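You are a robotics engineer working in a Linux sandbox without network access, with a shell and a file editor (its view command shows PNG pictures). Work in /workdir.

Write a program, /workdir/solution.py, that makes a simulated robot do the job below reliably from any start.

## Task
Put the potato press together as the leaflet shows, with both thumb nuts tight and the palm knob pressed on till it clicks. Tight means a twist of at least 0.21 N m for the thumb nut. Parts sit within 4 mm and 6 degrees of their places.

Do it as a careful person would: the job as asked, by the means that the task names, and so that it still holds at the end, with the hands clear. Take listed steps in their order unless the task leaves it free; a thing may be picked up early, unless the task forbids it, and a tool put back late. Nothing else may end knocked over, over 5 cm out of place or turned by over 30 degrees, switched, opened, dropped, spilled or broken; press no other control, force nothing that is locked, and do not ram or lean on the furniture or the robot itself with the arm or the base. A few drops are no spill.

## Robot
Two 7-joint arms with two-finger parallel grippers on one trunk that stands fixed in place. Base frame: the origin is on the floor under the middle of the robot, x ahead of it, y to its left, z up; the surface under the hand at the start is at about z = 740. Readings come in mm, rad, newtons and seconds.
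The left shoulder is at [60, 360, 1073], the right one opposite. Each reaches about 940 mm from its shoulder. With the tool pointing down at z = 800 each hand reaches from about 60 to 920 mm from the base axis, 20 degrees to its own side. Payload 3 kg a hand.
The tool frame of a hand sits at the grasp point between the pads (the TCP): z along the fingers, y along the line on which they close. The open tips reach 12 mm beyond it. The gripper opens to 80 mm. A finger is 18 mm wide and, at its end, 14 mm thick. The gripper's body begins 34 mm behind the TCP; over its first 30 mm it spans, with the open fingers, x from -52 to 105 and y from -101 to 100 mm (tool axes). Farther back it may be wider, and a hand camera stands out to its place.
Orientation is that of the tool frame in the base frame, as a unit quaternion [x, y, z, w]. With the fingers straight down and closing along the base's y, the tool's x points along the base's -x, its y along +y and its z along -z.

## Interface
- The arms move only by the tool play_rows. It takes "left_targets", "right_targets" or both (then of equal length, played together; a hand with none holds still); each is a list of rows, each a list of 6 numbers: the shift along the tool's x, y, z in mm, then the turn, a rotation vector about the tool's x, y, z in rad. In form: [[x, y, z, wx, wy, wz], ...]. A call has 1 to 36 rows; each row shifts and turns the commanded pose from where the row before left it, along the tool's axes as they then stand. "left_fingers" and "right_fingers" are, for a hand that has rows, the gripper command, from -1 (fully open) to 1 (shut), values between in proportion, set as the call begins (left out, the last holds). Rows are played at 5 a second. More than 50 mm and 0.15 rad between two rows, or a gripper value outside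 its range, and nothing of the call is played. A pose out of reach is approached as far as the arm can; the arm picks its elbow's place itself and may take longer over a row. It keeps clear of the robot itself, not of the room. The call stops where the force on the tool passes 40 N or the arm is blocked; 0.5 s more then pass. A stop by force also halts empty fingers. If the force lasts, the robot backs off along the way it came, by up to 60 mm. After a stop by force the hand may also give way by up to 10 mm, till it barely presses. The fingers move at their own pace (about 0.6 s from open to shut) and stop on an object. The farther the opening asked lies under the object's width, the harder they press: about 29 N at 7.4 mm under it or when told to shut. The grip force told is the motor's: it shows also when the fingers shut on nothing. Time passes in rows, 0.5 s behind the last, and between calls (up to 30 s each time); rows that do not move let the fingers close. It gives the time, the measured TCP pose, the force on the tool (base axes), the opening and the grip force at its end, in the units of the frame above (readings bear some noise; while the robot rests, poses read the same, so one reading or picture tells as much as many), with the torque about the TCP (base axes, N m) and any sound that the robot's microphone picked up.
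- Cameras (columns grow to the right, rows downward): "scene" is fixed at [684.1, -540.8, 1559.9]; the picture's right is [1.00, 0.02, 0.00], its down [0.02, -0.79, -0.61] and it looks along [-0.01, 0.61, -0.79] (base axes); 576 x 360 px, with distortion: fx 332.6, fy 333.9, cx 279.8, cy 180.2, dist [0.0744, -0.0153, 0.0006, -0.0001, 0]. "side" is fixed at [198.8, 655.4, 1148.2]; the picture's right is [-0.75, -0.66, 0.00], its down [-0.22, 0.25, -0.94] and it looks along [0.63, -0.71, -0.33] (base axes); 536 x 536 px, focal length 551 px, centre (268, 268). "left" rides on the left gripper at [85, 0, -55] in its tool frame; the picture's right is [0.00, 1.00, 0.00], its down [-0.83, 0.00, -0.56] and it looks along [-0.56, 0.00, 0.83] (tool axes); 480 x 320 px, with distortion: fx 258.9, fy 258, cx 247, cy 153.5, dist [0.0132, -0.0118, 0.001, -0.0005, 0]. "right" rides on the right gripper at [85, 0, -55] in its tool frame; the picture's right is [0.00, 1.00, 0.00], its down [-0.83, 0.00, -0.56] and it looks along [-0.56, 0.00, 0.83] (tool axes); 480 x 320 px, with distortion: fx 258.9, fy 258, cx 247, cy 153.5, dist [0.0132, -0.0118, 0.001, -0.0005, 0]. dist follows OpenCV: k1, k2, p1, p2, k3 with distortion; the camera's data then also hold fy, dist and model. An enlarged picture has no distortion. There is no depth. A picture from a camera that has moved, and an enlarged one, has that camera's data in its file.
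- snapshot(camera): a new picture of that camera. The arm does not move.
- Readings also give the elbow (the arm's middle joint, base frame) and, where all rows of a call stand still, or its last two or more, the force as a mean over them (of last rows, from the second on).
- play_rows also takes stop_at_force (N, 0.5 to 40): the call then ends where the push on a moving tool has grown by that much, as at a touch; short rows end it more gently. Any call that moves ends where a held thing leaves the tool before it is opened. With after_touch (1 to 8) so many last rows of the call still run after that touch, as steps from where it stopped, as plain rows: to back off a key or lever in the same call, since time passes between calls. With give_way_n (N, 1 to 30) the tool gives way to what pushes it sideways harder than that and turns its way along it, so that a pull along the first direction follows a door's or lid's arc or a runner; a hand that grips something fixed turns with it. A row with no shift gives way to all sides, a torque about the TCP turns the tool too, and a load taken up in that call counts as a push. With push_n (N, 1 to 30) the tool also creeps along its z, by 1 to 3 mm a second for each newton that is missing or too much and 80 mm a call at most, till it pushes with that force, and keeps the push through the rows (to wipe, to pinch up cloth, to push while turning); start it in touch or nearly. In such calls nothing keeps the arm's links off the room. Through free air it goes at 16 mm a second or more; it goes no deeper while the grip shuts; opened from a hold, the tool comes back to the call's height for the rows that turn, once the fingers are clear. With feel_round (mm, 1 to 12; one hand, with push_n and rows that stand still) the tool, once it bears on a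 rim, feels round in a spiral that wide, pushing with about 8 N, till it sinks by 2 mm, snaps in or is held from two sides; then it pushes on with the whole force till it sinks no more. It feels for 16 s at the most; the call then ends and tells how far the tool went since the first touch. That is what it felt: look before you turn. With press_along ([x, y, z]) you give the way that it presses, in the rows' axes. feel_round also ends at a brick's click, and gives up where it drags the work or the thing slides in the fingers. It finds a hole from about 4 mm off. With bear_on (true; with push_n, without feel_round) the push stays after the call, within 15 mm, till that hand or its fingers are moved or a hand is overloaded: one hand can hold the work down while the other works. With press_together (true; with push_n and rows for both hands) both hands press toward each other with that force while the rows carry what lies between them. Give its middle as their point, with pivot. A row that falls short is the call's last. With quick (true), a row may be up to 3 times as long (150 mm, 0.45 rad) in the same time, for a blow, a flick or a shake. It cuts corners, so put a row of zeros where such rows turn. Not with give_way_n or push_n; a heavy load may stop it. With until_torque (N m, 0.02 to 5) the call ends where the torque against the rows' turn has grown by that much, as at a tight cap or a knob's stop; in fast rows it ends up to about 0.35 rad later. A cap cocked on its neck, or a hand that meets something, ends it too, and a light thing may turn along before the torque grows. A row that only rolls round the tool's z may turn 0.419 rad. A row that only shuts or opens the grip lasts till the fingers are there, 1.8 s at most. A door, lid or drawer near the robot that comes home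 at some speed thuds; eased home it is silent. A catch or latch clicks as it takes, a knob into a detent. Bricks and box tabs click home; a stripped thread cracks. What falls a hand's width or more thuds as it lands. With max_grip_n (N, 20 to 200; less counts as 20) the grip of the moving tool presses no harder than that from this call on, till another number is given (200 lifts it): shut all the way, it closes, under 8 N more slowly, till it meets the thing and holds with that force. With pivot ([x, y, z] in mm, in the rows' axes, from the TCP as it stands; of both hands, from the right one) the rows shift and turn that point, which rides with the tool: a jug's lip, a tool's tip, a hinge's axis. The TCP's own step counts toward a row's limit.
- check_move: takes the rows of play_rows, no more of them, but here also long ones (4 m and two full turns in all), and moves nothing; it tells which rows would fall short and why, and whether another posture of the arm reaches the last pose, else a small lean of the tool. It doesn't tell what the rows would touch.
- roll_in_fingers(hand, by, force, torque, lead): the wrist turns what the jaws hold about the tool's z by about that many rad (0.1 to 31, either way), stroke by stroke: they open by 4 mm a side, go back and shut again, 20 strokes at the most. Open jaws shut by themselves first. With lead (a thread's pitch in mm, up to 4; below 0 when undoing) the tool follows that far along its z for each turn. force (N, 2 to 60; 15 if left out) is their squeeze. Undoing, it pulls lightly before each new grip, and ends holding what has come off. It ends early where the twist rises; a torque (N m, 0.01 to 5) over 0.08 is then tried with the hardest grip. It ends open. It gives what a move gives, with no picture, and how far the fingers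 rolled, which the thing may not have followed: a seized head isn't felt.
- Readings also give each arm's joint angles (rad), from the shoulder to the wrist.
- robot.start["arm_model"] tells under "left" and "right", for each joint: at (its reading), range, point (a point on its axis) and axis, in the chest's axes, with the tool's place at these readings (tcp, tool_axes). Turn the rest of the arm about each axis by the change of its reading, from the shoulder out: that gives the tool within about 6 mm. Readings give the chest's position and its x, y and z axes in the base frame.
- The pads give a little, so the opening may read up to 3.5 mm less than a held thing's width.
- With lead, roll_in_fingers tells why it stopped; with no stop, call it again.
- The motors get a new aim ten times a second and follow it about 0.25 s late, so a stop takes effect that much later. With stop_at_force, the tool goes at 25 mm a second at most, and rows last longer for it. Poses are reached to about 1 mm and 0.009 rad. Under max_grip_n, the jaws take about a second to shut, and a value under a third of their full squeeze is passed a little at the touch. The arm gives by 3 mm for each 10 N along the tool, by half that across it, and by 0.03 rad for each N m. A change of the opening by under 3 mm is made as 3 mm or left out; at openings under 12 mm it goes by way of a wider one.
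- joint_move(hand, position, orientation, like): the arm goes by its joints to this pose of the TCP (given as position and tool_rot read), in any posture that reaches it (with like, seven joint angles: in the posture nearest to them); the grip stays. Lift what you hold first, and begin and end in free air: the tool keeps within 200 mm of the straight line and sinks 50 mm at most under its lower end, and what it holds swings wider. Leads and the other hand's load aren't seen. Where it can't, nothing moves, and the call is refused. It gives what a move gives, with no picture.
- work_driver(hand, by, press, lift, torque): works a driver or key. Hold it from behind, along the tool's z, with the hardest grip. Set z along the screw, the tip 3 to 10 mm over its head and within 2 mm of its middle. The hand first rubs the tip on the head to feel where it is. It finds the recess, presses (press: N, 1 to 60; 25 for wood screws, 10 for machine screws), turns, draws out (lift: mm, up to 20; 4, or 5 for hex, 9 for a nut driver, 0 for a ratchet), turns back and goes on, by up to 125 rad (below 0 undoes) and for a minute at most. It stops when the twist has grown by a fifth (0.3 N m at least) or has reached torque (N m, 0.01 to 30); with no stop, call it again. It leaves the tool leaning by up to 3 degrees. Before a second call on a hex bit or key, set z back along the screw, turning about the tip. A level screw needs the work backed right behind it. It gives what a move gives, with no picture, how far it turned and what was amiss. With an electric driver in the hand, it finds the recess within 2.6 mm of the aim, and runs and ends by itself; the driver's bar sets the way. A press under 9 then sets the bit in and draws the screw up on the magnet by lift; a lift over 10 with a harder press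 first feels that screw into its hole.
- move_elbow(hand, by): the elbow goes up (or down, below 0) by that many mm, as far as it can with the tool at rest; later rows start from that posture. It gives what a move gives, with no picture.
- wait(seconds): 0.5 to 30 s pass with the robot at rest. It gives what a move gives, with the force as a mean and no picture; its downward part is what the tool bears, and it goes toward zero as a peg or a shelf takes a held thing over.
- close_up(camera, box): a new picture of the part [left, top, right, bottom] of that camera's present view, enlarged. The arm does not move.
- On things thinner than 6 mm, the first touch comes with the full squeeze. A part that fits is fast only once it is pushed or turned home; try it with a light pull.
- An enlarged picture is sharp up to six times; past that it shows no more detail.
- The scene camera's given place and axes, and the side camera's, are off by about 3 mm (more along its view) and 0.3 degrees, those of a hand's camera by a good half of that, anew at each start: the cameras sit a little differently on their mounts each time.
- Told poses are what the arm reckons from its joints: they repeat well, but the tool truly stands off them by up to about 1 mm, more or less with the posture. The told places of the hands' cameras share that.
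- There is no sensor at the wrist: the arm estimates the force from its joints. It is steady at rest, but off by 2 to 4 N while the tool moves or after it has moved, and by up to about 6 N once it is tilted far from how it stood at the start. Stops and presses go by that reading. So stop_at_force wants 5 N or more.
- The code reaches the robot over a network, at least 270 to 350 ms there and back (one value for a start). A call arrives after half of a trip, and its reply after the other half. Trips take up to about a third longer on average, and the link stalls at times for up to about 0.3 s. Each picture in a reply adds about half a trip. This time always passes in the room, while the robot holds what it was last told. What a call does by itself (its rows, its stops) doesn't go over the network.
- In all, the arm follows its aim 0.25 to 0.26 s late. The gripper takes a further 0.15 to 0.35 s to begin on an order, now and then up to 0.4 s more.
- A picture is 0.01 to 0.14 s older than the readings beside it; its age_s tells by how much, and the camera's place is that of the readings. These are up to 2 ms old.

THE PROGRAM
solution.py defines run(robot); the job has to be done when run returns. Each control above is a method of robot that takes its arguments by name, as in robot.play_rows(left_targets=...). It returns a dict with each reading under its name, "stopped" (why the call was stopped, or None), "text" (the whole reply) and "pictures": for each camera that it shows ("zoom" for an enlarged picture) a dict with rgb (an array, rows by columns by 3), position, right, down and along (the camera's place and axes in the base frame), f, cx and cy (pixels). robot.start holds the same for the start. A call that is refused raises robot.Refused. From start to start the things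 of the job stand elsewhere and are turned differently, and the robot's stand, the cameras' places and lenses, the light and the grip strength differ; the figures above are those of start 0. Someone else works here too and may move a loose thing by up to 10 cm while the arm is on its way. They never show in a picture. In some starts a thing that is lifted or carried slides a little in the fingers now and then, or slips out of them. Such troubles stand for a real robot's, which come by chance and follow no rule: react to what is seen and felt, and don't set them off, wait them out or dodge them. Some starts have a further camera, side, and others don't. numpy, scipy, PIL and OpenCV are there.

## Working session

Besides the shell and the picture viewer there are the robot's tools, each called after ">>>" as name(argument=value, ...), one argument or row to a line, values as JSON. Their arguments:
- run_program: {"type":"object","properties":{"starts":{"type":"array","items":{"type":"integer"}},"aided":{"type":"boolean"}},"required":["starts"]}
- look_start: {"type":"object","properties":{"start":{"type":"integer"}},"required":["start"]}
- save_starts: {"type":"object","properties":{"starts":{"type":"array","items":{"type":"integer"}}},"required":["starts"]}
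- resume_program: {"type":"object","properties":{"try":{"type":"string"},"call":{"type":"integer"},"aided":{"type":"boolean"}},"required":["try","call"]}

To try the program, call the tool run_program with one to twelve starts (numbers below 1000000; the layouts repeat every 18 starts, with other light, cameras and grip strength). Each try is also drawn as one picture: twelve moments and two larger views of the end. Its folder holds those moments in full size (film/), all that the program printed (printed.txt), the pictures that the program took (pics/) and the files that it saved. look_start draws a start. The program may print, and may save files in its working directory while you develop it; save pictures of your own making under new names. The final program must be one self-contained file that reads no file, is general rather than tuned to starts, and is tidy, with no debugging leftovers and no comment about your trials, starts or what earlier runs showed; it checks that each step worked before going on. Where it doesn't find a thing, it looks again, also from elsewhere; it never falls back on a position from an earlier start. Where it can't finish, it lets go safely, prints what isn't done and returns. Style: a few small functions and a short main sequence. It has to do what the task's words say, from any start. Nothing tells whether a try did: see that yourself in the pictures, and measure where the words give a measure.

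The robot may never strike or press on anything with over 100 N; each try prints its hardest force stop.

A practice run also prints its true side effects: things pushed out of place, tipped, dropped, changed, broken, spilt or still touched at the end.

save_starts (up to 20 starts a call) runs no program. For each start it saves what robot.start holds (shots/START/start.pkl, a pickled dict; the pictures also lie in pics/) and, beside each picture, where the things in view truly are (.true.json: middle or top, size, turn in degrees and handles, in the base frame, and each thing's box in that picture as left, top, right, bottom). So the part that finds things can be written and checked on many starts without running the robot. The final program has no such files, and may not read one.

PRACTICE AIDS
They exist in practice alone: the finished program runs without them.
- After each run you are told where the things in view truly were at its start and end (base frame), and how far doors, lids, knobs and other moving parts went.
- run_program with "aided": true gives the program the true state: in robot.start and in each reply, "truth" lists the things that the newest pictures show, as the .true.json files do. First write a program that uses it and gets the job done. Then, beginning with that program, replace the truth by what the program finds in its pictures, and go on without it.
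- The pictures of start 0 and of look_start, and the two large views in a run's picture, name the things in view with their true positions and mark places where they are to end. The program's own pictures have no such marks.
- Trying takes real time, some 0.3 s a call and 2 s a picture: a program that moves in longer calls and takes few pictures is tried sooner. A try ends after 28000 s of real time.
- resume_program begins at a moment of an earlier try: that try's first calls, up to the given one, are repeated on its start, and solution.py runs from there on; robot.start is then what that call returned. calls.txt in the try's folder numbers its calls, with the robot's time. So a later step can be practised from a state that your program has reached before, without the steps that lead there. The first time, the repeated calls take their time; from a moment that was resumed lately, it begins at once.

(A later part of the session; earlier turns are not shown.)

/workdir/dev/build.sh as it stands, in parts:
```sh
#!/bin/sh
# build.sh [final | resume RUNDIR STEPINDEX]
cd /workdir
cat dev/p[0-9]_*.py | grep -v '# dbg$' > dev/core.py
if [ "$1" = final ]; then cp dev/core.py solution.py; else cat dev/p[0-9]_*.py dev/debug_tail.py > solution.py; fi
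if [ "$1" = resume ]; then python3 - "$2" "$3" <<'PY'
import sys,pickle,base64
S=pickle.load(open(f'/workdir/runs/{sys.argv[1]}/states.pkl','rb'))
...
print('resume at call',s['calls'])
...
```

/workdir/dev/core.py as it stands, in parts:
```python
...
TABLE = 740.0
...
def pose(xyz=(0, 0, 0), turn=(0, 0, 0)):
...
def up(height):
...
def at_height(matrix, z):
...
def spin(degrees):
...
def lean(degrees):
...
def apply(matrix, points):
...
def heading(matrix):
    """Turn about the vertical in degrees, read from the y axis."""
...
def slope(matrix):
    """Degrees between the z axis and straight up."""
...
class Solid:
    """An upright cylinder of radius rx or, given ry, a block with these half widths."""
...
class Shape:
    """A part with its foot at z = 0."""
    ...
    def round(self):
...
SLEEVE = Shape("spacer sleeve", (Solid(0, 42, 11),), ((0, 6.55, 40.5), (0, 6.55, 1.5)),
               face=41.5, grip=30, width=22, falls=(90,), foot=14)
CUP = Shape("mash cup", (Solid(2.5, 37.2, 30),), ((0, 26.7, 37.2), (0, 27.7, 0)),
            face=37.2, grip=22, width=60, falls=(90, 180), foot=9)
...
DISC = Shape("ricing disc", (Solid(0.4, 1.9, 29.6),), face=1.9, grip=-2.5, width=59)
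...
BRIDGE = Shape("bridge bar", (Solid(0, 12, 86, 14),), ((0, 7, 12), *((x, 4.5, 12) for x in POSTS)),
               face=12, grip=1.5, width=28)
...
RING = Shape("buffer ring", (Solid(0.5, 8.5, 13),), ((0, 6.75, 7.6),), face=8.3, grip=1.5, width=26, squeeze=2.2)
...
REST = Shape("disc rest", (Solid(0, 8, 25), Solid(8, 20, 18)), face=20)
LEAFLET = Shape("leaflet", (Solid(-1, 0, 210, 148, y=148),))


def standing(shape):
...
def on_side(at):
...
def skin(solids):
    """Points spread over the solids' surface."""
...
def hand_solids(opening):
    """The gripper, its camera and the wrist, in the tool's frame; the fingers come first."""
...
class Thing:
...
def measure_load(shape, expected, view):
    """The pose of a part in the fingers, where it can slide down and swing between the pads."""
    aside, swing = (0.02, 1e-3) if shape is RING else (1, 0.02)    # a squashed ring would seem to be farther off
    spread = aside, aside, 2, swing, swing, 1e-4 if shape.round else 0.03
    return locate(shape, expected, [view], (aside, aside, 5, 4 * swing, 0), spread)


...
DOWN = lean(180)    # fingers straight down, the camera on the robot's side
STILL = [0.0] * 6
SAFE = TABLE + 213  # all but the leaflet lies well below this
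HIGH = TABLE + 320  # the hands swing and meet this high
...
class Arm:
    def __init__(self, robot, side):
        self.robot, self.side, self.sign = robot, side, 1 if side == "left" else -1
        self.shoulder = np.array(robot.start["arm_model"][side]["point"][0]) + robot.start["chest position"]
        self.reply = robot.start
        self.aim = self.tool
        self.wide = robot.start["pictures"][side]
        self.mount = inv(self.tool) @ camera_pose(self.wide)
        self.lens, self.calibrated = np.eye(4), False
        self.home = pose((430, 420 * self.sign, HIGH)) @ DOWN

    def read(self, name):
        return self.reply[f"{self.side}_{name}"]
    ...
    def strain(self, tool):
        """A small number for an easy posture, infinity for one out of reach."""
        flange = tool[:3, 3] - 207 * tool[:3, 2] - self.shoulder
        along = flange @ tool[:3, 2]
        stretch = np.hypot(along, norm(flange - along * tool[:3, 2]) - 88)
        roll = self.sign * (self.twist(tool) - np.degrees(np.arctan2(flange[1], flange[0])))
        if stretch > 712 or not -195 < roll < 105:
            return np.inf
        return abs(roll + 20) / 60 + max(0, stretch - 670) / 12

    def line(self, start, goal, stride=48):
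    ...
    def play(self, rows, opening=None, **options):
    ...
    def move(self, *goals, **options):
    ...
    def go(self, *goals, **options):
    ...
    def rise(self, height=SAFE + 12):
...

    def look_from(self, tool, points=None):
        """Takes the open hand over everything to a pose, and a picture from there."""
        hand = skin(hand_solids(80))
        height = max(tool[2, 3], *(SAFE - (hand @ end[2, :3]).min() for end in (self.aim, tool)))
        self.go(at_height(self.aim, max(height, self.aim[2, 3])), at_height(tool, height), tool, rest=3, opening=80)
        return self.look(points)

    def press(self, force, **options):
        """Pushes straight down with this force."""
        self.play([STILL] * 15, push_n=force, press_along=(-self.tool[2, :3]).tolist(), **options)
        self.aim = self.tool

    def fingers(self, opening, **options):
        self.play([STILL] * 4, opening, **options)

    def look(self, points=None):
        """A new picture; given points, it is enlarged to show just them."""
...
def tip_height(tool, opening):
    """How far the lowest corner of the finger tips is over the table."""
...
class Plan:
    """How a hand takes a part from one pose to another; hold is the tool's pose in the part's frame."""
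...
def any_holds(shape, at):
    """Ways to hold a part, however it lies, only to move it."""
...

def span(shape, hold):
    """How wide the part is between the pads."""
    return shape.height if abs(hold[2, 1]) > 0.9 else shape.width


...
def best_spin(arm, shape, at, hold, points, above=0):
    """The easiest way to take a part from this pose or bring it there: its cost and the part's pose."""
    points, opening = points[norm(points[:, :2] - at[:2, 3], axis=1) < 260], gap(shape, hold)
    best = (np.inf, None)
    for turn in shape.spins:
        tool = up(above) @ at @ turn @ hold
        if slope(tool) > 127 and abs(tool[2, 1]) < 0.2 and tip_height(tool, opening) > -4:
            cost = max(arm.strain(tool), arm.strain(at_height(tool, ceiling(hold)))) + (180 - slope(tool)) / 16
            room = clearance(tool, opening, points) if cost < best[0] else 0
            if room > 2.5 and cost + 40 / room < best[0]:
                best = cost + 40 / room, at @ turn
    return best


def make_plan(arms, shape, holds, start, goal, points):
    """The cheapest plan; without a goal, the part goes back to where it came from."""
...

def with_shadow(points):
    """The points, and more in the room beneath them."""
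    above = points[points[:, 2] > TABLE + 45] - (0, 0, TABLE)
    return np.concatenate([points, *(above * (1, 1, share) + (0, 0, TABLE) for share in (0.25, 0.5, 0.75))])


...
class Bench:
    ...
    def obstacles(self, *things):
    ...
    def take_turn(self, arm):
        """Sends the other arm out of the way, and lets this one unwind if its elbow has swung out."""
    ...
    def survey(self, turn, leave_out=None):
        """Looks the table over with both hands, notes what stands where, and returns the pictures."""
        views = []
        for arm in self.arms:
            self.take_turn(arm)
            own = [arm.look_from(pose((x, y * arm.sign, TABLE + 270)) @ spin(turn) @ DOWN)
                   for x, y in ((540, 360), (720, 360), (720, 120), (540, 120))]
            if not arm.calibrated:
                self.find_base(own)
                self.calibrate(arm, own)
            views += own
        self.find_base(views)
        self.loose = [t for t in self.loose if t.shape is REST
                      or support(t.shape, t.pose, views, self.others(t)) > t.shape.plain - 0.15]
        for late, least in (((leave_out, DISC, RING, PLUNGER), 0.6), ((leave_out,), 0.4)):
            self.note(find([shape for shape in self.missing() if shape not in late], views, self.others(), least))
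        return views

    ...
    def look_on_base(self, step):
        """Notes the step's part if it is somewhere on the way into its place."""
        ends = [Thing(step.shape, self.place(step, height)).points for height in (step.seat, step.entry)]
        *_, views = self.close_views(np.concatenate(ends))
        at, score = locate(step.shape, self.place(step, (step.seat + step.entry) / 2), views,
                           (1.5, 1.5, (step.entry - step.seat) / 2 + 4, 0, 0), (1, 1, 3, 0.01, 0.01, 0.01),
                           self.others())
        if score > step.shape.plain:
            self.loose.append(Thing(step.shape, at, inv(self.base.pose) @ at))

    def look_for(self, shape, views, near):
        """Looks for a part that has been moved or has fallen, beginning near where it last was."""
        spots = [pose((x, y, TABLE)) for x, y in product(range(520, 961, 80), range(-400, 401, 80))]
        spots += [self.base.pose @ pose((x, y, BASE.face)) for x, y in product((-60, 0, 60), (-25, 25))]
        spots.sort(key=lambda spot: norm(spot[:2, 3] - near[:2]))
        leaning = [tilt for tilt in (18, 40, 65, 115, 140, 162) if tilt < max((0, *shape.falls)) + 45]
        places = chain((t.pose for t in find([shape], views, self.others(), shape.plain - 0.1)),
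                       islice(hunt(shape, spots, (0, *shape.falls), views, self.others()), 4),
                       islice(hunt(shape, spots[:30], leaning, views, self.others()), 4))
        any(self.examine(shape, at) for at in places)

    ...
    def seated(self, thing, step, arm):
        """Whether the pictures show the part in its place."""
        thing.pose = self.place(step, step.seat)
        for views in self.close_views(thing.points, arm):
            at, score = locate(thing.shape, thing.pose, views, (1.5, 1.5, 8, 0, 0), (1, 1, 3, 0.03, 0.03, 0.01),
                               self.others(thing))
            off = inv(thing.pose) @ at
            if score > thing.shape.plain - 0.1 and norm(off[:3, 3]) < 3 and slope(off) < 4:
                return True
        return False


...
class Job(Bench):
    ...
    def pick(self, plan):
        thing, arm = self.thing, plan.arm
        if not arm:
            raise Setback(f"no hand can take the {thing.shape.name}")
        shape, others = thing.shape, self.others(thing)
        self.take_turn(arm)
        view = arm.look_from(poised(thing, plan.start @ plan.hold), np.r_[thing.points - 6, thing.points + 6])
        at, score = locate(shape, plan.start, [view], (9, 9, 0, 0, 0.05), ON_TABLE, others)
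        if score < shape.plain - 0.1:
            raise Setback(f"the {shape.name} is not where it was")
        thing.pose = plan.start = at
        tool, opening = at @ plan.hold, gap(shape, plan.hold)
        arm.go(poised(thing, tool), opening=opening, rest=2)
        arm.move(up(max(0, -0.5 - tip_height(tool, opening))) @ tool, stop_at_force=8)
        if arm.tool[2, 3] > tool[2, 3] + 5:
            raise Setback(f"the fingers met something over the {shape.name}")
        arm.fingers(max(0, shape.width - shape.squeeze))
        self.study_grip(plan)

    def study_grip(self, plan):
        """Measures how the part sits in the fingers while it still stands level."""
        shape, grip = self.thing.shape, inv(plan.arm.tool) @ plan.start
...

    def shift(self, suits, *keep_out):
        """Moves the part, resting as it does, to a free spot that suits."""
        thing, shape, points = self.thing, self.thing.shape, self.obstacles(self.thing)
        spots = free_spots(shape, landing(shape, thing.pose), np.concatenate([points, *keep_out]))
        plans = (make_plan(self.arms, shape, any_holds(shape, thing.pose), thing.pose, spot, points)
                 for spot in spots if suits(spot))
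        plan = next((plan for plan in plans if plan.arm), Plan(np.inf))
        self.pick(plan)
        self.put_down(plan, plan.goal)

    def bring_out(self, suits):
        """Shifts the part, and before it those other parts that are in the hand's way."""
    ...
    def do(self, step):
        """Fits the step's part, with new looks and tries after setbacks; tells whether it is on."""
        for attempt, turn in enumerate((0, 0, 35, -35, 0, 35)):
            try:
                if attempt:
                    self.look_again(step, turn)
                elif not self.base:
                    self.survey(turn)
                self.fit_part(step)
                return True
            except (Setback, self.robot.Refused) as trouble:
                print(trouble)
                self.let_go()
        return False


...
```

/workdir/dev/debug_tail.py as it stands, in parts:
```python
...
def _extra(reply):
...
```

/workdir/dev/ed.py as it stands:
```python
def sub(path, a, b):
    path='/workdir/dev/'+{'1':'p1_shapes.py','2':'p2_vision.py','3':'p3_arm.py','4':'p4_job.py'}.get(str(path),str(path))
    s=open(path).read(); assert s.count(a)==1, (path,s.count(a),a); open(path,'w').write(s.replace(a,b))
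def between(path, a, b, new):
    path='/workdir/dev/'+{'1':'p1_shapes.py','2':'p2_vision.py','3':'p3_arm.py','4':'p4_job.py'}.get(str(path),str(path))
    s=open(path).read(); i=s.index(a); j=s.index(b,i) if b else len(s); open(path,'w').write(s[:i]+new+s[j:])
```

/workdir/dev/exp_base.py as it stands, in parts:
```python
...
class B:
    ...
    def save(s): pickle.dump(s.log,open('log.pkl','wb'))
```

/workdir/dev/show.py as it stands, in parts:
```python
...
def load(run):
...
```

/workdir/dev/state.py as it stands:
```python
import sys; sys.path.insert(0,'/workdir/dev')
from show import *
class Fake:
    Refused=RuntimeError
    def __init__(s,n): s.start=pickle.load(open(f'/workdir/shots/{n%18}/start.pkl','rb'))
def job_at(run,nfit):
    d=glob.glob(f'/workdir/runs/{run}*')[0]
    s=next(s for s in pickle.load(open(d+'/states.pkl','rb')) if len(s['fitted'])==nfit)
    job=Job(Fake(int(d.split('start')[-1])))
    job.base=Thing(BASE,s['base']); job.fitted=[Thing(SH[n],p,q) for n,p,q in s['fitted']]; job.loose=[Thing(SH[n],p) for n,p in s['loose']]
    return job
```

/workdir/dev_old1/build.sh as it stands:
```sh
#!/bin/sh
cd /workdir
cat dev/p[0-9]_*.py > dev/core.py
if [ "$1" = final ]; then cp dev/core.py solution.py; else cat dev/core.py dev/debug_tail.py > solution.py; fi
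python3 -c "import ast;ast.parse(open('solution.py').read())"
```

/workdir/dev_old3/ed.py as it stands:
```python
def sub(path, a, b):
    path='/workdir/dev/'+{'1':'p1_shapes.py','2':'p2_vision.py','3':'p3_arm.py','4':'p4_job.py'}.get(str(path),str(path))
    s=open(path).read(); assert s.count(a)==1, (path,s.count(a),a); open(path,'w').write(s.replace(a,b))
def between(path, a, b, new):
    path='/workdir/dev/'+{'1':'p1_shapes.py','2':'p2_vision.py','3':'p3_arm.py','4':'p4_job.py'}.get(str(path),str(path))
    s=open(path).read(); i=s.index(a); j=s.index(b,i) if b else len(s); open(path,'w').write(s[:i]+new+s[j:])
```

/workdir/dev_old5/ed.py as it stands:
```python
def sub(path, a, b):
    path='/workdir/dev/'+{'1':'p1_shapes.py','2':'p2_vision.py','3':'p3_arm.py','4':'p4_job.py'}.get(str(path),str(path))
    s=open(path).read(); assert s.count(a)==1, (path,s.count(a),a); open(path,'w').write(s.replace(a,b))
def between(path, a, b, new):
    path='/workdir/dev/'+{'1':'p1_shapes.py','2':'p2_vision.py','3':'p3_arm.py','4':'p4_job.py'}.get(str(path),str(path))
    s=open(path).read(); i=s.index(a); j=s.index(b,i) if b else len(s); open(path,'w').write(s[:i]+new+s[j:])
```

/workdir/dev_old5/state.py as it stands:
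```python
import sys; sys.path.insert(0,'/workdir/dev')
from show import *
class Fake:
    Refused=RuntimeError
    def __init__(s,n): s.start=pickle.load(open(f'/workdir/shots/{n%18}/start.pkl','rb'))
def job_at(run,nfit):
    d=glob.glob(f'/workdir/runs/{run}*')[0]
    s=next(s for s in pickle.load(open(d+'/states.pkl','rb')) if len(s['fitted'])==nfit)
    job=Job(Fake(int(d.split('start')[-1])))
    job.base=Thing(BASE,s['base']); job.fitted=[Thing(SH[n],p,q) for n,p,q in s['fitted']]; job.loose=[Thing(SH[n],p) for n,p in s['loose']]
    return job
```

```bash
cd /workdir/dev; python3 - <<'EOF'
from ed import *
sub(3, '''    def fingers(self, opening, **options):
        self.play([STILL] * 4, opening, **options)
''', '''    def fingers(self, opening):
        """Sets the jaws, and once more if they were stopped, as by rubber that gives at the first touch."""
        if self.play([STILL] * 4, opening):
            self.play([STILL] * 4, opening)
''')
sub(2, '''    aside, swing = (0.02, 1e-3) if shape is RING else (1, 0.02)    # a squashed ring would seem to be farther off
''', '''    aside, swing = (0.02, 1e-3) if shape in (DISC, RING) else (1, 0.02)     # a flat circle hides its distance
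''')
sub(4, '''score > thing.shape.plain - 0.1 and norm(off[:3, 3]) < 3 and slope(off) < 4:''',
       '''score > thing.shape.plain - 0.1 and np.abs(off[:3, 3]).max() < 3.2 and slope(off) < 4:''')
sub(4, '''        if score > step.shape.plain:
            self.loose.append''', '''        if score > step.shape.plain - 0.08:
            self.loose.append''')
EOF
cd ..; grep -h -B3 -A2 'held thing left the tool; the commanded' runs/01[5-9]*/printed.txt runs/022*/printed.txt | grep -E 'pick|stopped|!! at' | cut -c1-190 | head -90
```

```text
the left arm was stopped: stopped in row 16 (left hand): the held thing left the tool; the commanded pose is now the measured one
   !! at 407.0 call 171 [('right', [430.0, -420.0, 1060.0], 80.2, {'time': 358.7}), ('left', [730.0, 59.0, 995.0], 8.0, {'stopped': 'stopped in row 16 (left hand): the held thing left the to
the right arm was stopped: stopped in row 13 (right hand): the held thing left the tool; the commanded pose is now the measured one
   !! at 696.0 call 222 [('right', [600.0, -59.0, 954.0], 0.0, {'stopped': 'stopped in row 13 (right hand): the held thing left the tool; the comm', 'time': 696.0, 'heard': 'thud'}), ('left'
the right arm was stopped: stopped in row 14 (right hand): the held thing left the tool; the commanded pose is now the measured one
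   !! at 221.8 call 73 [('right', [610.0, 100.0, 981.0], 0.0, {'stopped': 'stopped in row 14 (right hand): the held thing left the tool; the comm', 'time': 221.8, 'heard': 'thud'}), ('left',
ERR thumb nut Setback('the right arm was stopped: stopped in row 7 (right hand): the held thing left the tool; the commanded pose is now the measured one')
   pick right [ 634.1 -231.6  762.4] 25.0 tilt 45.0 cost 0
   pick right [ 589.5 -262.9  756. ] 30.0 tilt -0.0 cost 2.7
the right arm was stopped: stopped in row 7 (right hand): the held thing left the tool; the commanded pose is now the measured one
   !! at 720.4 call 245 [('right', [577.0, -196.0, 791.0], 0.0, {'stopped': 'stopped in row 7 (right hand): the held thing left the tool; the comma', 'time': 720.4}), ('left', [430.0, 420.0,
   pick left [729.8 153.6 774. ] -50.0 tilt -0.0 cost 6.4
the left arm was stopped: stopped in row 5 (left hand): the held thing left the tool; the commanded pose is now the measured one
   !! at 287.7 call 112 [('right', [430.0, -420.0, 1060.0], 79.8, {'time': 193.5}), ('left', [730.0, 153.0, 864.0], 0.0, {'stopped': 'stopped in row 5 (left hand): the held thing left the to
   pick left [673.4 253.5 769.5] -15.0 tilt 0.0 cost 13.6
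the left arm was stopped: stopped in row 6 (left hand): the held thing left the tool; the commanded pose is now the measured one
   !! at 458.5 call 192 [('right', [430.0, -420.0, 1060.0], 80.2, {'time': 444.8}), ('left', [679.0, 220.0, 831.0], 47.5, {'stopped': 'stopped in row 6 (left hand): the held thing left the t
the left arm was stopped: stopped in row 11 (left hand): the held thing left the tool; the commanded pose is now the measured one
   !! at 176.7 call 63 [('right', [430.0, -420.0, 1060.0], 79.8, {'time': 160.0}), ('left', [785.0, 129.0, 929.0], 0.0, {'stopped': 'stopped in row 11 (left hand): the held thing left the to
   pick left [764.8 319.5 794.8] -25.0 tilt -6.0 cost 4.6
the left arm was stopped: stopped in row 8 (left hand): the held thing left the tool; the commanded pose is now the measured one
   !! at 372.7 call 148 [('right', [430.0, -420.0, 1060.0], 80.0, {'time': 315.6}), ('left', [760.0, 228.0, 913.0], 0.0, {'stopped': 'stopped in row 8 (left hand): the held thing left the to
   pick left [540.   0. 756.] -55.0 tilt -0.0 cost 3.9
the left arm was stopped: stopped in row 7 (left hand): the held thing left the tool; the commanded pose is now the measured one
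   !! at 915.8 call 316 [('right', [430.0, -420.0, 1060.0], 44.0, {'time': 899.7}), ('left', [598.0, 26.0, 863.0], 0.0, {'stopped': 'stopped in row 7 (left hand): the held thing left the too
   pick left [540.   0. 756.] -55.0 tilt -0.0 cost 3.9
the left arm was stopped: stopped in row 8 (left hand): the held thing left the tool; the commanded pose is now the measured one
   !! at 1336.1 call 487 [('right', [431.0, -420.0, 1060.0], 43.5, {'time': 1320.9}), ('left', [622.0, 26.0, 890.0], 0.0, {'stopped': 'stopped in row 8 (left hand): the held thing left the t
```

```bash
cd /workdir; dev/build.sh; grep -h -E 'examine|^survey' runs/022_start54/printed.txt | head -4 | cut -c1-330;  grep -h -E 'examine|^survey' runs/022_start57/printed.txt | head -3 | cut -c1-330; grep -h -E 'examine|^survey|pick' runs/022_start59/printed.txt | head -6 | cut -c1-330; python3 - <<'EOF'
from PIL import Image
import glob
ims=[]
for r in ('022_start54','022_start57','022_start59','022_start53'):
    f=sorted(glob.glob(f'/workdir/runs/{r}/pics/*scene*.png'))[-1]
    ims.append(Image.open(f).convert('RGB'))
W,H=ims[0].size
o=Image.new('RGB',(2*W,2*H))
for i,m in enumerate(ims): o.paste(m,((i%2)*W,(i//2)*H))
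o.save('/workdir/pics/a.png')
EOF
```

```text
survey leaflet [839. -20.] 0.96 bar [539.  81.] 0.94 nut [ 555. -126.] 0.89 knob [ 683. -296.] 0.89 nut [ 589. -263.] 0.86 sleeve [778. 252.] 0.86 sleeve [826. 310.] 0.82 cradle [640.  -5.] 0.81 tube [734. 336.] 0.74 disc [679. 181.] 0.90 ring [ 764. -192.] 0.77 plunger [558. 280.] 0.69 cup [919. 254.] 0.64 rest [679. 181.] 0.00
survey leaflet [839. -20.] 0.96 bar [539.  81.] 0.94 nut [ 555. -126.] 0.89 knob [ 683. -296.] 0.89 nut [ 589. -263.] 0.86 cradle [640.  -5.] 0.81 tube [734. 336.] 0.74 disc [679. 181.] 0.90 ring [ 764. -192.] 0.77 plunger [558. 280.] 0.69 rest [679. 181.] 0.00
   examine [([887.0, 211.0, 741.0], 4, 0.89, 1912), ([887.0, 213.0, 781.0], 177, 0.86, 1843)] #18 true [-2.0, -0.0] z -0 tilt 3
   examine [([887.0, 211.0, 741.0], 4, 0.89, 1892), ([887.0, 213.0, 781.0], 177, 0.85, 1790)] #21 true [-0.0, 0.0] z -0 tilt 3
survey leaflet [843. -19.] 0.95 bar [542.  -2.] 0.92 knob [ 547. -243.] 0.91 nut [ 697. -167.] 0.87 sleeve [574. 345.] 0.85 cradle [637.  -7.] 0.80 cup [748. 131.] 0.78 nut [ 789. -318.] 0.77 tube [587. 204.] 0.73 disc [699. 263.] 0.88 ring [ 700. -299.] 0.79 sleeve [932. 253.] 0.76 plunger [ 772. -192.] 0.63 rest [699. 263.] 0.
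survey leaflet [843. -19.] 0.95 bar [542.  -2.] 0.92 knob [ 547. -243.] 0.91 nut [ 697. -167.] 0.87 cradle [637.  -7.] 0.80 cup [748. 131.] 0.78 nut [ 789. -318.] 0.77 tube [587. 204.] 0.73 disc [699. 263.] 0.88 ring [ 700. -299.] 0.79 plunger [ 772. -192.] 0.63 rest [699. 263.] 0.00
   examine [([886.0, 219.0, 750.0], 90, 0.87, 888), ([926.0, 231.0, 751.0], 92, 0.85, 960)] #12 true [20.0, 7.0] z -14 tilt 90
survey leaflet [839. -20.] 0.96 bar [ 570. -112.] 0.93 knob [ 709. -248.] 0.88 nut [ 708. -339.] 0.84 cradle [570.  78.] 0.83 sleeve [801. 277.] 0.80 nut [ 618. -356.] 0.79 cup [595. 198.] 0.73 sleeve [932. 257.] 0.60 disc [680. 250.] 0.91 ring [ 736. -182.] 0.79 plunger [757. 200.] 0.62 rest [680. 250.] 0.00
   pick left [800.3 278.8 784.5] -55.0 tilt -30.0 cost 9.3
   pick left [930.1 258.  784.1] -35.0 tilt -42.0 cost 21.9
survey leaflet [839. -20.] 0.96 bar [ 570. -112.] 0.93 knob [ 709. -248.] 0.88 nut [ 708. -339.] 0.84 cradle [570.  78.] 0.83 nut [ 618. -356.] 0.79 cup [595. 198.] 0.73 disc [680. 250.] 0.91 ring [ 736. -182.] 0.79 plunger [757. 200.] 0.62 rest [680. 250.] 0.00 tube [555. 331.] 0.67
   examine [([892.0, 223.0, 751.0], 91, 0.87, 998), ([851.0, 211.0, 751.0], 89, 0.88, 907)] #12 true [-20.0, -6.0] z -12 tilt 90
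   pick left [870.1 221.4 754.9] 105.0 tilt 50.0 cost 22.6
```

View /workdir/pics/a.png

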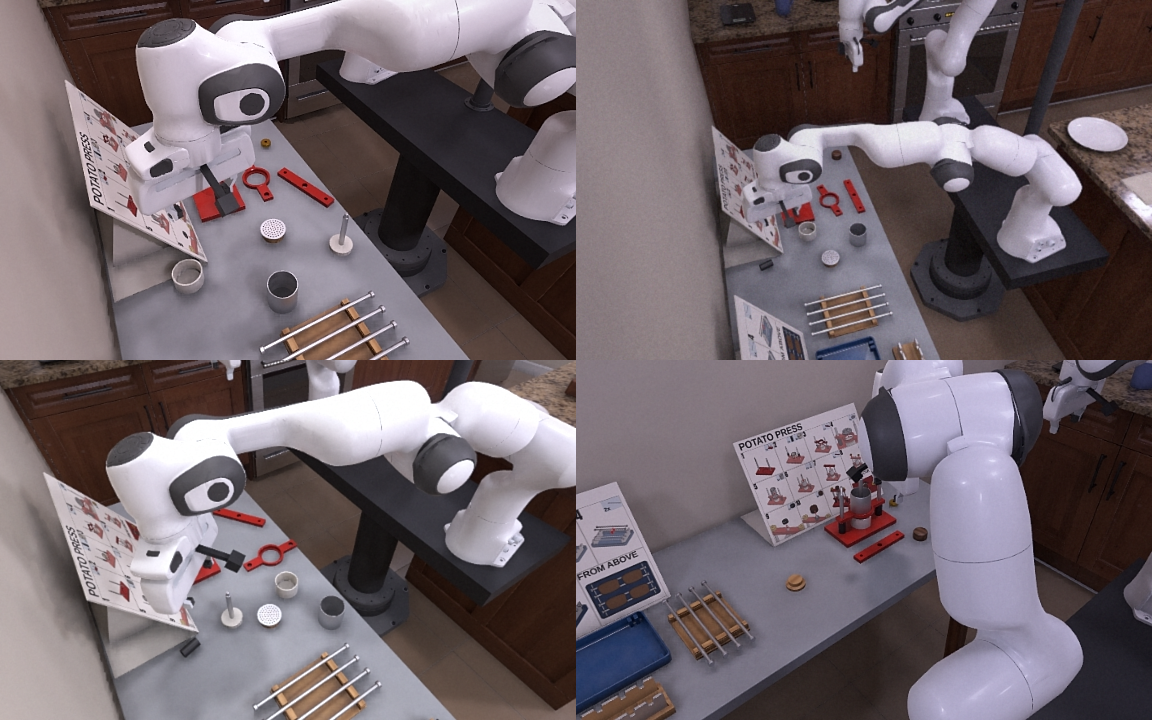

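```bash
cd /workdir/dev; python3 - <<'EOF'
from ed import *
sub(1, '''LEAFLET = Shape("leaflet", (Solid(-1, 0, 210, 148, y=148),))
''', '''LEAFLET = Shape("leaflet", (Solid(-1, 0, 210, 148, y=148),))
SPOT = Shape("spot to press on", (Solid(0, 1, 1),))
''')
sub(3, '''        self.home = pose((430, 420 * self.sign, HIGH)) @ DOWN
''', '''        self.home = pose((430, 420 * self.sign, HIGH)) @ DOWN
        self.in_vain = []   # the poses at which it has failed to take a part
''')
sub(3, '''        if stretch > 712 or not -195 < roll < 105:
            return np.inf
        return abs(roll + 20) / 60 + max(0, stretch - 670) / 12
''', '''        failures = sum(norm((tool - other) * (60, 60, 60, 1)) < 30 for other in self.in_vain)
        if stretch > 712 or abs(roll + 45) > 60 + slope(tool) / 2 or failures > 1:
            return np.inf
        return abs(roll + 20) / 60 + max(0, stretch - 670) / 12 + 6 * failures
''')
between(3, '''    def look_from(self''', '''    def press(self''', '''    def approach(self, tool, opening):
        """Takes the empty hand over everything to a pose."""
        hand = skin(hand_solids(80))
        height = max(tool[2, 3], *(SAFE - (hand @ end[2, :3]).min() for end in (self.aim, tool)))
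        self.go(at_height(self.aim, max(height, self.aim[2, 3])), at_height(tool, height), tool,
                rest=3, opening=opening)

    def look_from(self, tool, points=None):
        self.approach(tool, 80)
        return self.look(points)

''')
sub(4, '''        if slope(tool) > 127 and abs(tool[2, 1]) < 0.2 and tip_height(tool, opening) > -4:''',
'''        if slope(tool) > 127 and (abs(tool[2, 1]) < 0.2 or shape is SPOT) and tip_height(tool, opening) > -4:''')
sub(4, '''def span(shape, hold):''', '''def pressing_holds():
    """Ways to set the lowest edge of the shut finger tips on a spot."""
    tools = [DOWN] + [lean(tilt) @ spin(turn) @ DOWN for tilt, turn in product((12, 24, 36, 48), range(0, 360, 30))]
    return [tool @ pose((*np.clip(40 * tool[2, :2], -8, 8), -12)) for tool in tools]


def span(shape, hold):''')
sub(4, '''def with_shadow(points):''', '''def way_out(thing, points):
    """The shift along the table that takes a part best into the open; one that can roll goes lengthwise."""
    tree, body = cKDTree(points[:, :2]), thing.points[:, :2]

    def merit(way):
        room = sum(min(tree.query(body + share * way[:2])[0].min(), 60) for share in (0.3, 0.6, 1))
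        return room - norm(body.mean(0) + way[:2] - (620, 0)) - 9 * max(0, 510 - body[:, 0].min() - way[0])

    turns = range(0, 360, 180 if on_side(thing.pose) else 15)
    return max((apply(spin(heading(thing.pose) + turn), (60, 0, 0)) for turn in turns), key=merit)


def with_shadow(points):''')
sub(4, '''(18, 40, 65, 115, 140, 162)''', '''(18, 40, 65, 90, 115, 140, 162)''')
sub(4, '''        self.take_turn(arm)
        view = arm.look_from(poised''', '''        self.take_turn(arm)
        arm.in_vain.append(plan.start @ plan.hold)
        view = arm.look_from(poised''')
sub(4, '''        self.study_grip(plan)

''', '''        self.study_grip(plan)
        arm.in_vain.pop()

''')
sub(4, '''    def shift(self, suits, *keep_out):''', '''    def drag(self):
        """Draws the part out into the open, with the shut finger tips on its top."""
        body, points = self.thing.points, self.obstacles(self.thing)
        top, way = body[body[:, 2] > body[:, 2].max() - 2].mean(0), way_out(self.thing, points)
        plan = make_plan(self.arms, SPOT, pressing_holds(), pose(top), None,
                         np.concatenate([points - share * way for share in (0, 0.5, 1)]))
        if plan.arm:
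            arm, tool = plan.arm, plan.start @ plan.hold
            print('   drag', arm.side, top.round(), way.round(), heading(tool).round(), slope(tool).round(), round(plan.cost, 1))  # dbg
            self.take_turn(arm)
            arm.approach(up(15) @ tool, 0)
            arm.move(up(-min(12, tip_height(tool, 0) - 4)) @ tool, stop_at_force=6)
            arm.move(up(-2.5) @ arm.tool, pose(way) @ up(-2.5) @ arm.tool, stop_at_force=25)
            print('   dragged', (arm.tool - tool)[:3, 3].round(1), arm.read('wrist_force'), _extra(arm.reply))  # dbg
            arm.rise()

    def shift(self, suits, *keep_out):''')
sub(4, '''        plan = next((plan for plan in plans if plan.arm), Plan(np.inf))
        self.pick(plan)
''', '''        plan = next((plan for plan in plans if plan.arm), Plan(np.inf))
        if not plan.arm:
            self.drag()
        self.pick(plan)
''')
sub(4, '''enumerate((0, 0, 35, -35, 0, 35))''', '''enumerate((0, 0, 35, -35, 0, 35, -35, 0))''')
EOF
cd ..; dev/build.sh; cat > dev/t47.py <<'EOF'
from state import *
import time, core
def trial(run,nfit,shape):
    job=job_at(run,nfit); F=load(run)
    old=[t for t in job.loose if t.shape is shape]
    at=[f for f in F if f['shape']==shape.name and f['at'][2,3]<TABLE+30 and len(f['views'])==3][-1]['at']
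    job.loose=[t for t in job.loose if t.shape is not shape]
    job.thing=th=Thing(shape,at); job.loose.append(th)
    body, points = th.points, job.obstacles(th)
    t0=time.time()
    p=make_plan(job.arms,shape,any_holds(shape,at),at,None,points)
    top, way = body[body[:, 2] > body[:, 2].max() - 2].mean(0), way_out(th, points)
    plan = make_plan(job.arms, SPOT, pressing_holds(), pose(top), None, np.concatenate([points - share * way for share in (0, 0.5, 1)]))
    print(run,at[:3,3].round(),slope(at).round(),'grasp',p.cost,'top',top.round(),'way',way.round(),round(plan.cost,1),round(time.time()-t0,1))
    if plan.arm:
        tool=plan.start@plan.hold; print('   ',plan.arm.side,tool[:3,3].round(),tool[:3,2].round(2),heading(tool).round())
    print('    after',make_plan(job.arms,shape,any_holds(shape,at),pose(way)@at,None,points).cost)
trial('022_start54',2,CUP); trial('022_start57',1,SLEEVE); trial('022_start59',1,SLEEVE)
for r in (53,56,61): trial(f'022_start{r}',7,BRIDGE)
EOF
cd dev; python3 t47.py
```

```text
022_start54 [887. 211. 740.] 0.0 grasp inf top [888. 211. 777.] way [-30.  52.   0.] 10.8 7.1
    left [888. 215. 793.] [ 0.57 -0.48 -0.67] -61.0
    after 4.38406844132275
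022_start57 [926. 231. 751.] 90.0 grasp inf top [905. 225. 762.] way [-58. -17.   0.] 11.3 4.6
    left [909. 226. 778.] [ 0.42 -0.42 -0.81] -70.0
    after inf
022_start59 [892. 222. 751.] 90.0 grasp inf top [872. 217. 762.] way [-58. -16.   0.] inf 9.4
    after 13.988700532176146
022_start53 [646.  14. 740.] 0.0 grasp inf top [646.  14. 752.] way [-31.  51.   0.] 2.3 57.3
    left [646.  14. 764.] [ 0. -0. -1.] -30.0
    after 2.4743994614058367
022_start56 [640. -82. 740.] 0.0 grasp inf top [640. -82. 752.] way [-23.  56.   0.] 1.6 56.7
    right [640. -82. 764.] [ 0.  0. -1.] 30.0
    after 3.519494764528751
022_start61 [651.  63. 740.] 0.0 grasp inf top [651.  63. 752.] way [-46. -39.   0.] 2.6 57.4
    left [651.  63. 764.] [ 0. -0. -1.] -25.0
    after 2.85096176332307
```

```bash
cd /workdir/dev; python3 - <<'EOF'
from ed import *
between(4, 'def pressing_holds():', 'def span(', '''def pressing_holds(tilt):
    """Ways to set the lowest edge of the shut finger tips on a spot."""
    tools = [lean(tilt) @ spin(turn) @ DOWN for turn in range(0, 360 if tilt else 1, 30)]
    return [tool @ pose((*np.clip(40 * tool[2, :2], -8, 8), -12)) for tool in tools]


''')
between(4, 'def way_out(', 'def with_shadow(', '''def ways_out(thing, points):
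    """The shifts along the table that take a part best into the open; one that can roll goes lengthwise."""
    tree, body = cKDTree(points[:, :2]), thing.points[:, :2]

    def cost(way):
        room = sum(min(tree.query(body + share * way[:2])[0].min(), 60) for share in (0.3, 0.6, 1))
        return norm(body.mean(0) + way[:2] - (620, 0)) + 9 * max(0, 510 - body[:, 0].min() - way[0]) - room

    turns = (-25, 0, 25, 155, 180, 205) if on_side(thing.pose) else range(0, 360, 30)
    return sorted((apply(spin(heading(thing.pose) + turn), (60, 0, 0)) for turn in turns), key=cost)[:3]


''')
between(4, '    def drag(self):', '    def shift(self', '''    def drag(self):
        """Draws the part out into the open, with the shut finger tips on its top."""
        body, points = self.thing.points, self.obstacles(self.thing)
        top = body[body[:, 2] > body[:, 2].max() - 2].mean(0)
        for way, tilt in product(ways_out(self.thing, points), (0, 16, 32, 48)):
            swept = np.concatenate([points - share * way for share in (0, 0.5, 1)])
            plan = make_plan(self.arms, SPOT, pressing_holds(tilt), pose(top), None, swept)
            if plan.arm:
                arm, tool = plan.arm, plan.start @ plan.hold
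                print('   drag', arm.side, top.round(), way.round(), heading(tool).round(), slope(tool).round(), round(plan.cost, 1))  # dbg
                self.take_turn(arm)
                arm.approach(up(15) @ tool, 0)
                arm.move(up(-min(12, tip_height(tool, 0) - 4)) @ tool, stop_at_force=6)
                arm.move(up(-2.5) @ arm.tool, pose(way) @ up(-2.5) @ arm.tool, stop_at_force=25)
                print('   dragged', (arm.tool - tool)[:3, 3].round(1), arm.read('wrist_force'), _extra(arm.reply))  # dbg
                return arm.rise()

''')
EOF
cd ..; dev/build.sh; cd dev; python3 - <<'EOF'
s=open('t47.py').read()
a=s.index('    top, way ='); b=s.index("trial('022_start54")
s=s[:a]+'''    top = body[body[:, 2] > body[:, 2].max() - 2].mean(0)
    for way, tilt in product(ways_out(th, points), (0, 16, 32, 48)):
        plan = make_plan(job.arms, SPOT, pressing_holds(tilt), pose(top), None, np.concatenate([points - share * way for share in (0, 0.5, 1)]))
        if plan.arm: break
    print(run,at[:3,3].round(),slope(at).round(),'grasp',p.cost,'top',top.round(),'way',way.round(),round(plan.cost,1),round(time.time()-t0,1))
    if plan.arm:
        tool=plan.start@plan.hold; print('   ',plan.arm.side,tool[:3,3].round(),tool[:3,2].round(2),heading(tool).round())
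    print('    after',make_plan(job.arms,shape,any_holds(shape,at),pose(way)@at,None,points).cost)
'''+s[b:]
open('t47.py','w').write(s)
EOF
python3 t47.py; cat plans.py
```

```text
022_start54 [887. 211. 740.] 0.0 grasp inf top [888. 211. 777.] way [-30.  52.   0.] 12.0 3.0
    left [892. 211. 793.] [ 0.34 -0.41 -0.85] -76.0
    after 4.38406844132275
022_start57 [926. 231. 751.] 90.0 grasp inf top [905. 225. 762.] way [-59.   9.   0.] 9.9 2.0
    left [906. 225. 776.] [ 0.34 -0.41 -0.85] -50.0
    after 14.219045022152352
022_start59 [892. 222. 751.] 90.0 grasp inf top [872. 217. 762.] way [-59.  10.   0.] 9.5 5.0
    left [875. 215. 778.] [ 0.18 -0.5  -0.85] -96.0
    after 8.936858390747286
022_start53 [646.  14. 740.] 0.0 grasp inf top [646.  14. 752.] way [-31.  51.   0.] 2.3 1.6
    left [646.  14. 764.] [ 0. -0. -1.] -30.0
    after 2.4743994614058367
022_start56 [640. -82. 740.] 0.0 grasp inf top [640. -82. 752.] way [-36.  48.   0.] 1.6 1.2
    right [640. -82. 764.] [ 0.  0. -1.] 30.0
    after 2.8078225352995663
022_start61 [651.  63. 740.] 0.0 grasp inf top [651.  63. 752.] way [-46. -39.   0.] 2.6 1.5
    left [651.  63. 764.] [ 0. -0. -1.] -25.0
    after 2.85096176332307
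import sys,time; sys.path.insert(0,'/workdir/dev')
from show import *
class Fake:
    def __init__(s,n): s.start=pickle.load(open(f'/workdir/shots/{n}/start.pkl','rb'))
for n in map(int,sys.argv[1:]):
    t0=time.time()
    job=Job(Fake(n)); L=[Thing(SH[a],p) for a,p in pickle.load(open(f'/workdir/dev/layout{n}.pkl','rb'))]
    job.base=L[0]; job.note(L[1:])
    s=''
    def desc(plan,goal):
        global s
        arm=plan.arm; arm.aim=plan.start@plan.hold; ways=[]
        arm.follow=lambda way,**k:(ways.append(way),True)[1]
        job.carry(plan,goal); w=ways[0]
        st=[inv(a)@b for a,b in zip([arm.aim]+w,w)]
        assert max(norm(x[:3,3]) for x in st)<50 and max(norm(turn_of(x)) for x in st)<.15
        h=[p[2,3]-TABLE-plan.hold[2,3] for p in w]
        return f"{plan.arm.side[0]}{np.degrees(np.arcsin(plan.hold[2,0])):.0f}/{plan.cost:.0f}h{np.median(h):.0f}"
    def pick(plan):
        if not plan.arm: raise Setback
    def put(plan,at):
        global s
        s+=f"RELAY({desc(plan,up(20)@at@plan.hold)})"; job.thing.pose=at
    job.pick,job.put_down=pick,put
    for step in STEPS:
        s+=' '+step.shape.name.split()[-1][:3]+':'
        try:
            plan=job.choose(step)
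            s+=desc(plan,job.tool_for(plan,step,max(step.entry+25,190-plan.hold[2,3])))
        except Setback: s+='FAIL'
        thing=job.thing
        thing.seat=pose((step.x,0,step.seat)); job.loose.remove(thing); job.fitted.append(thing); job.set_base(job.base.pose)
    print(n,s,f'{time.time()-t0:.0f}s')
```

```bash
cd /workdir; dev/build.sh; echo "_DROPS.update(all=0.35)" >> solution.py; cd dev; (python3 plans.py $(seq 0 17) > /tmp/plans.txt 2>&1 &) ; sleep 1
```

```text
(no output)
```

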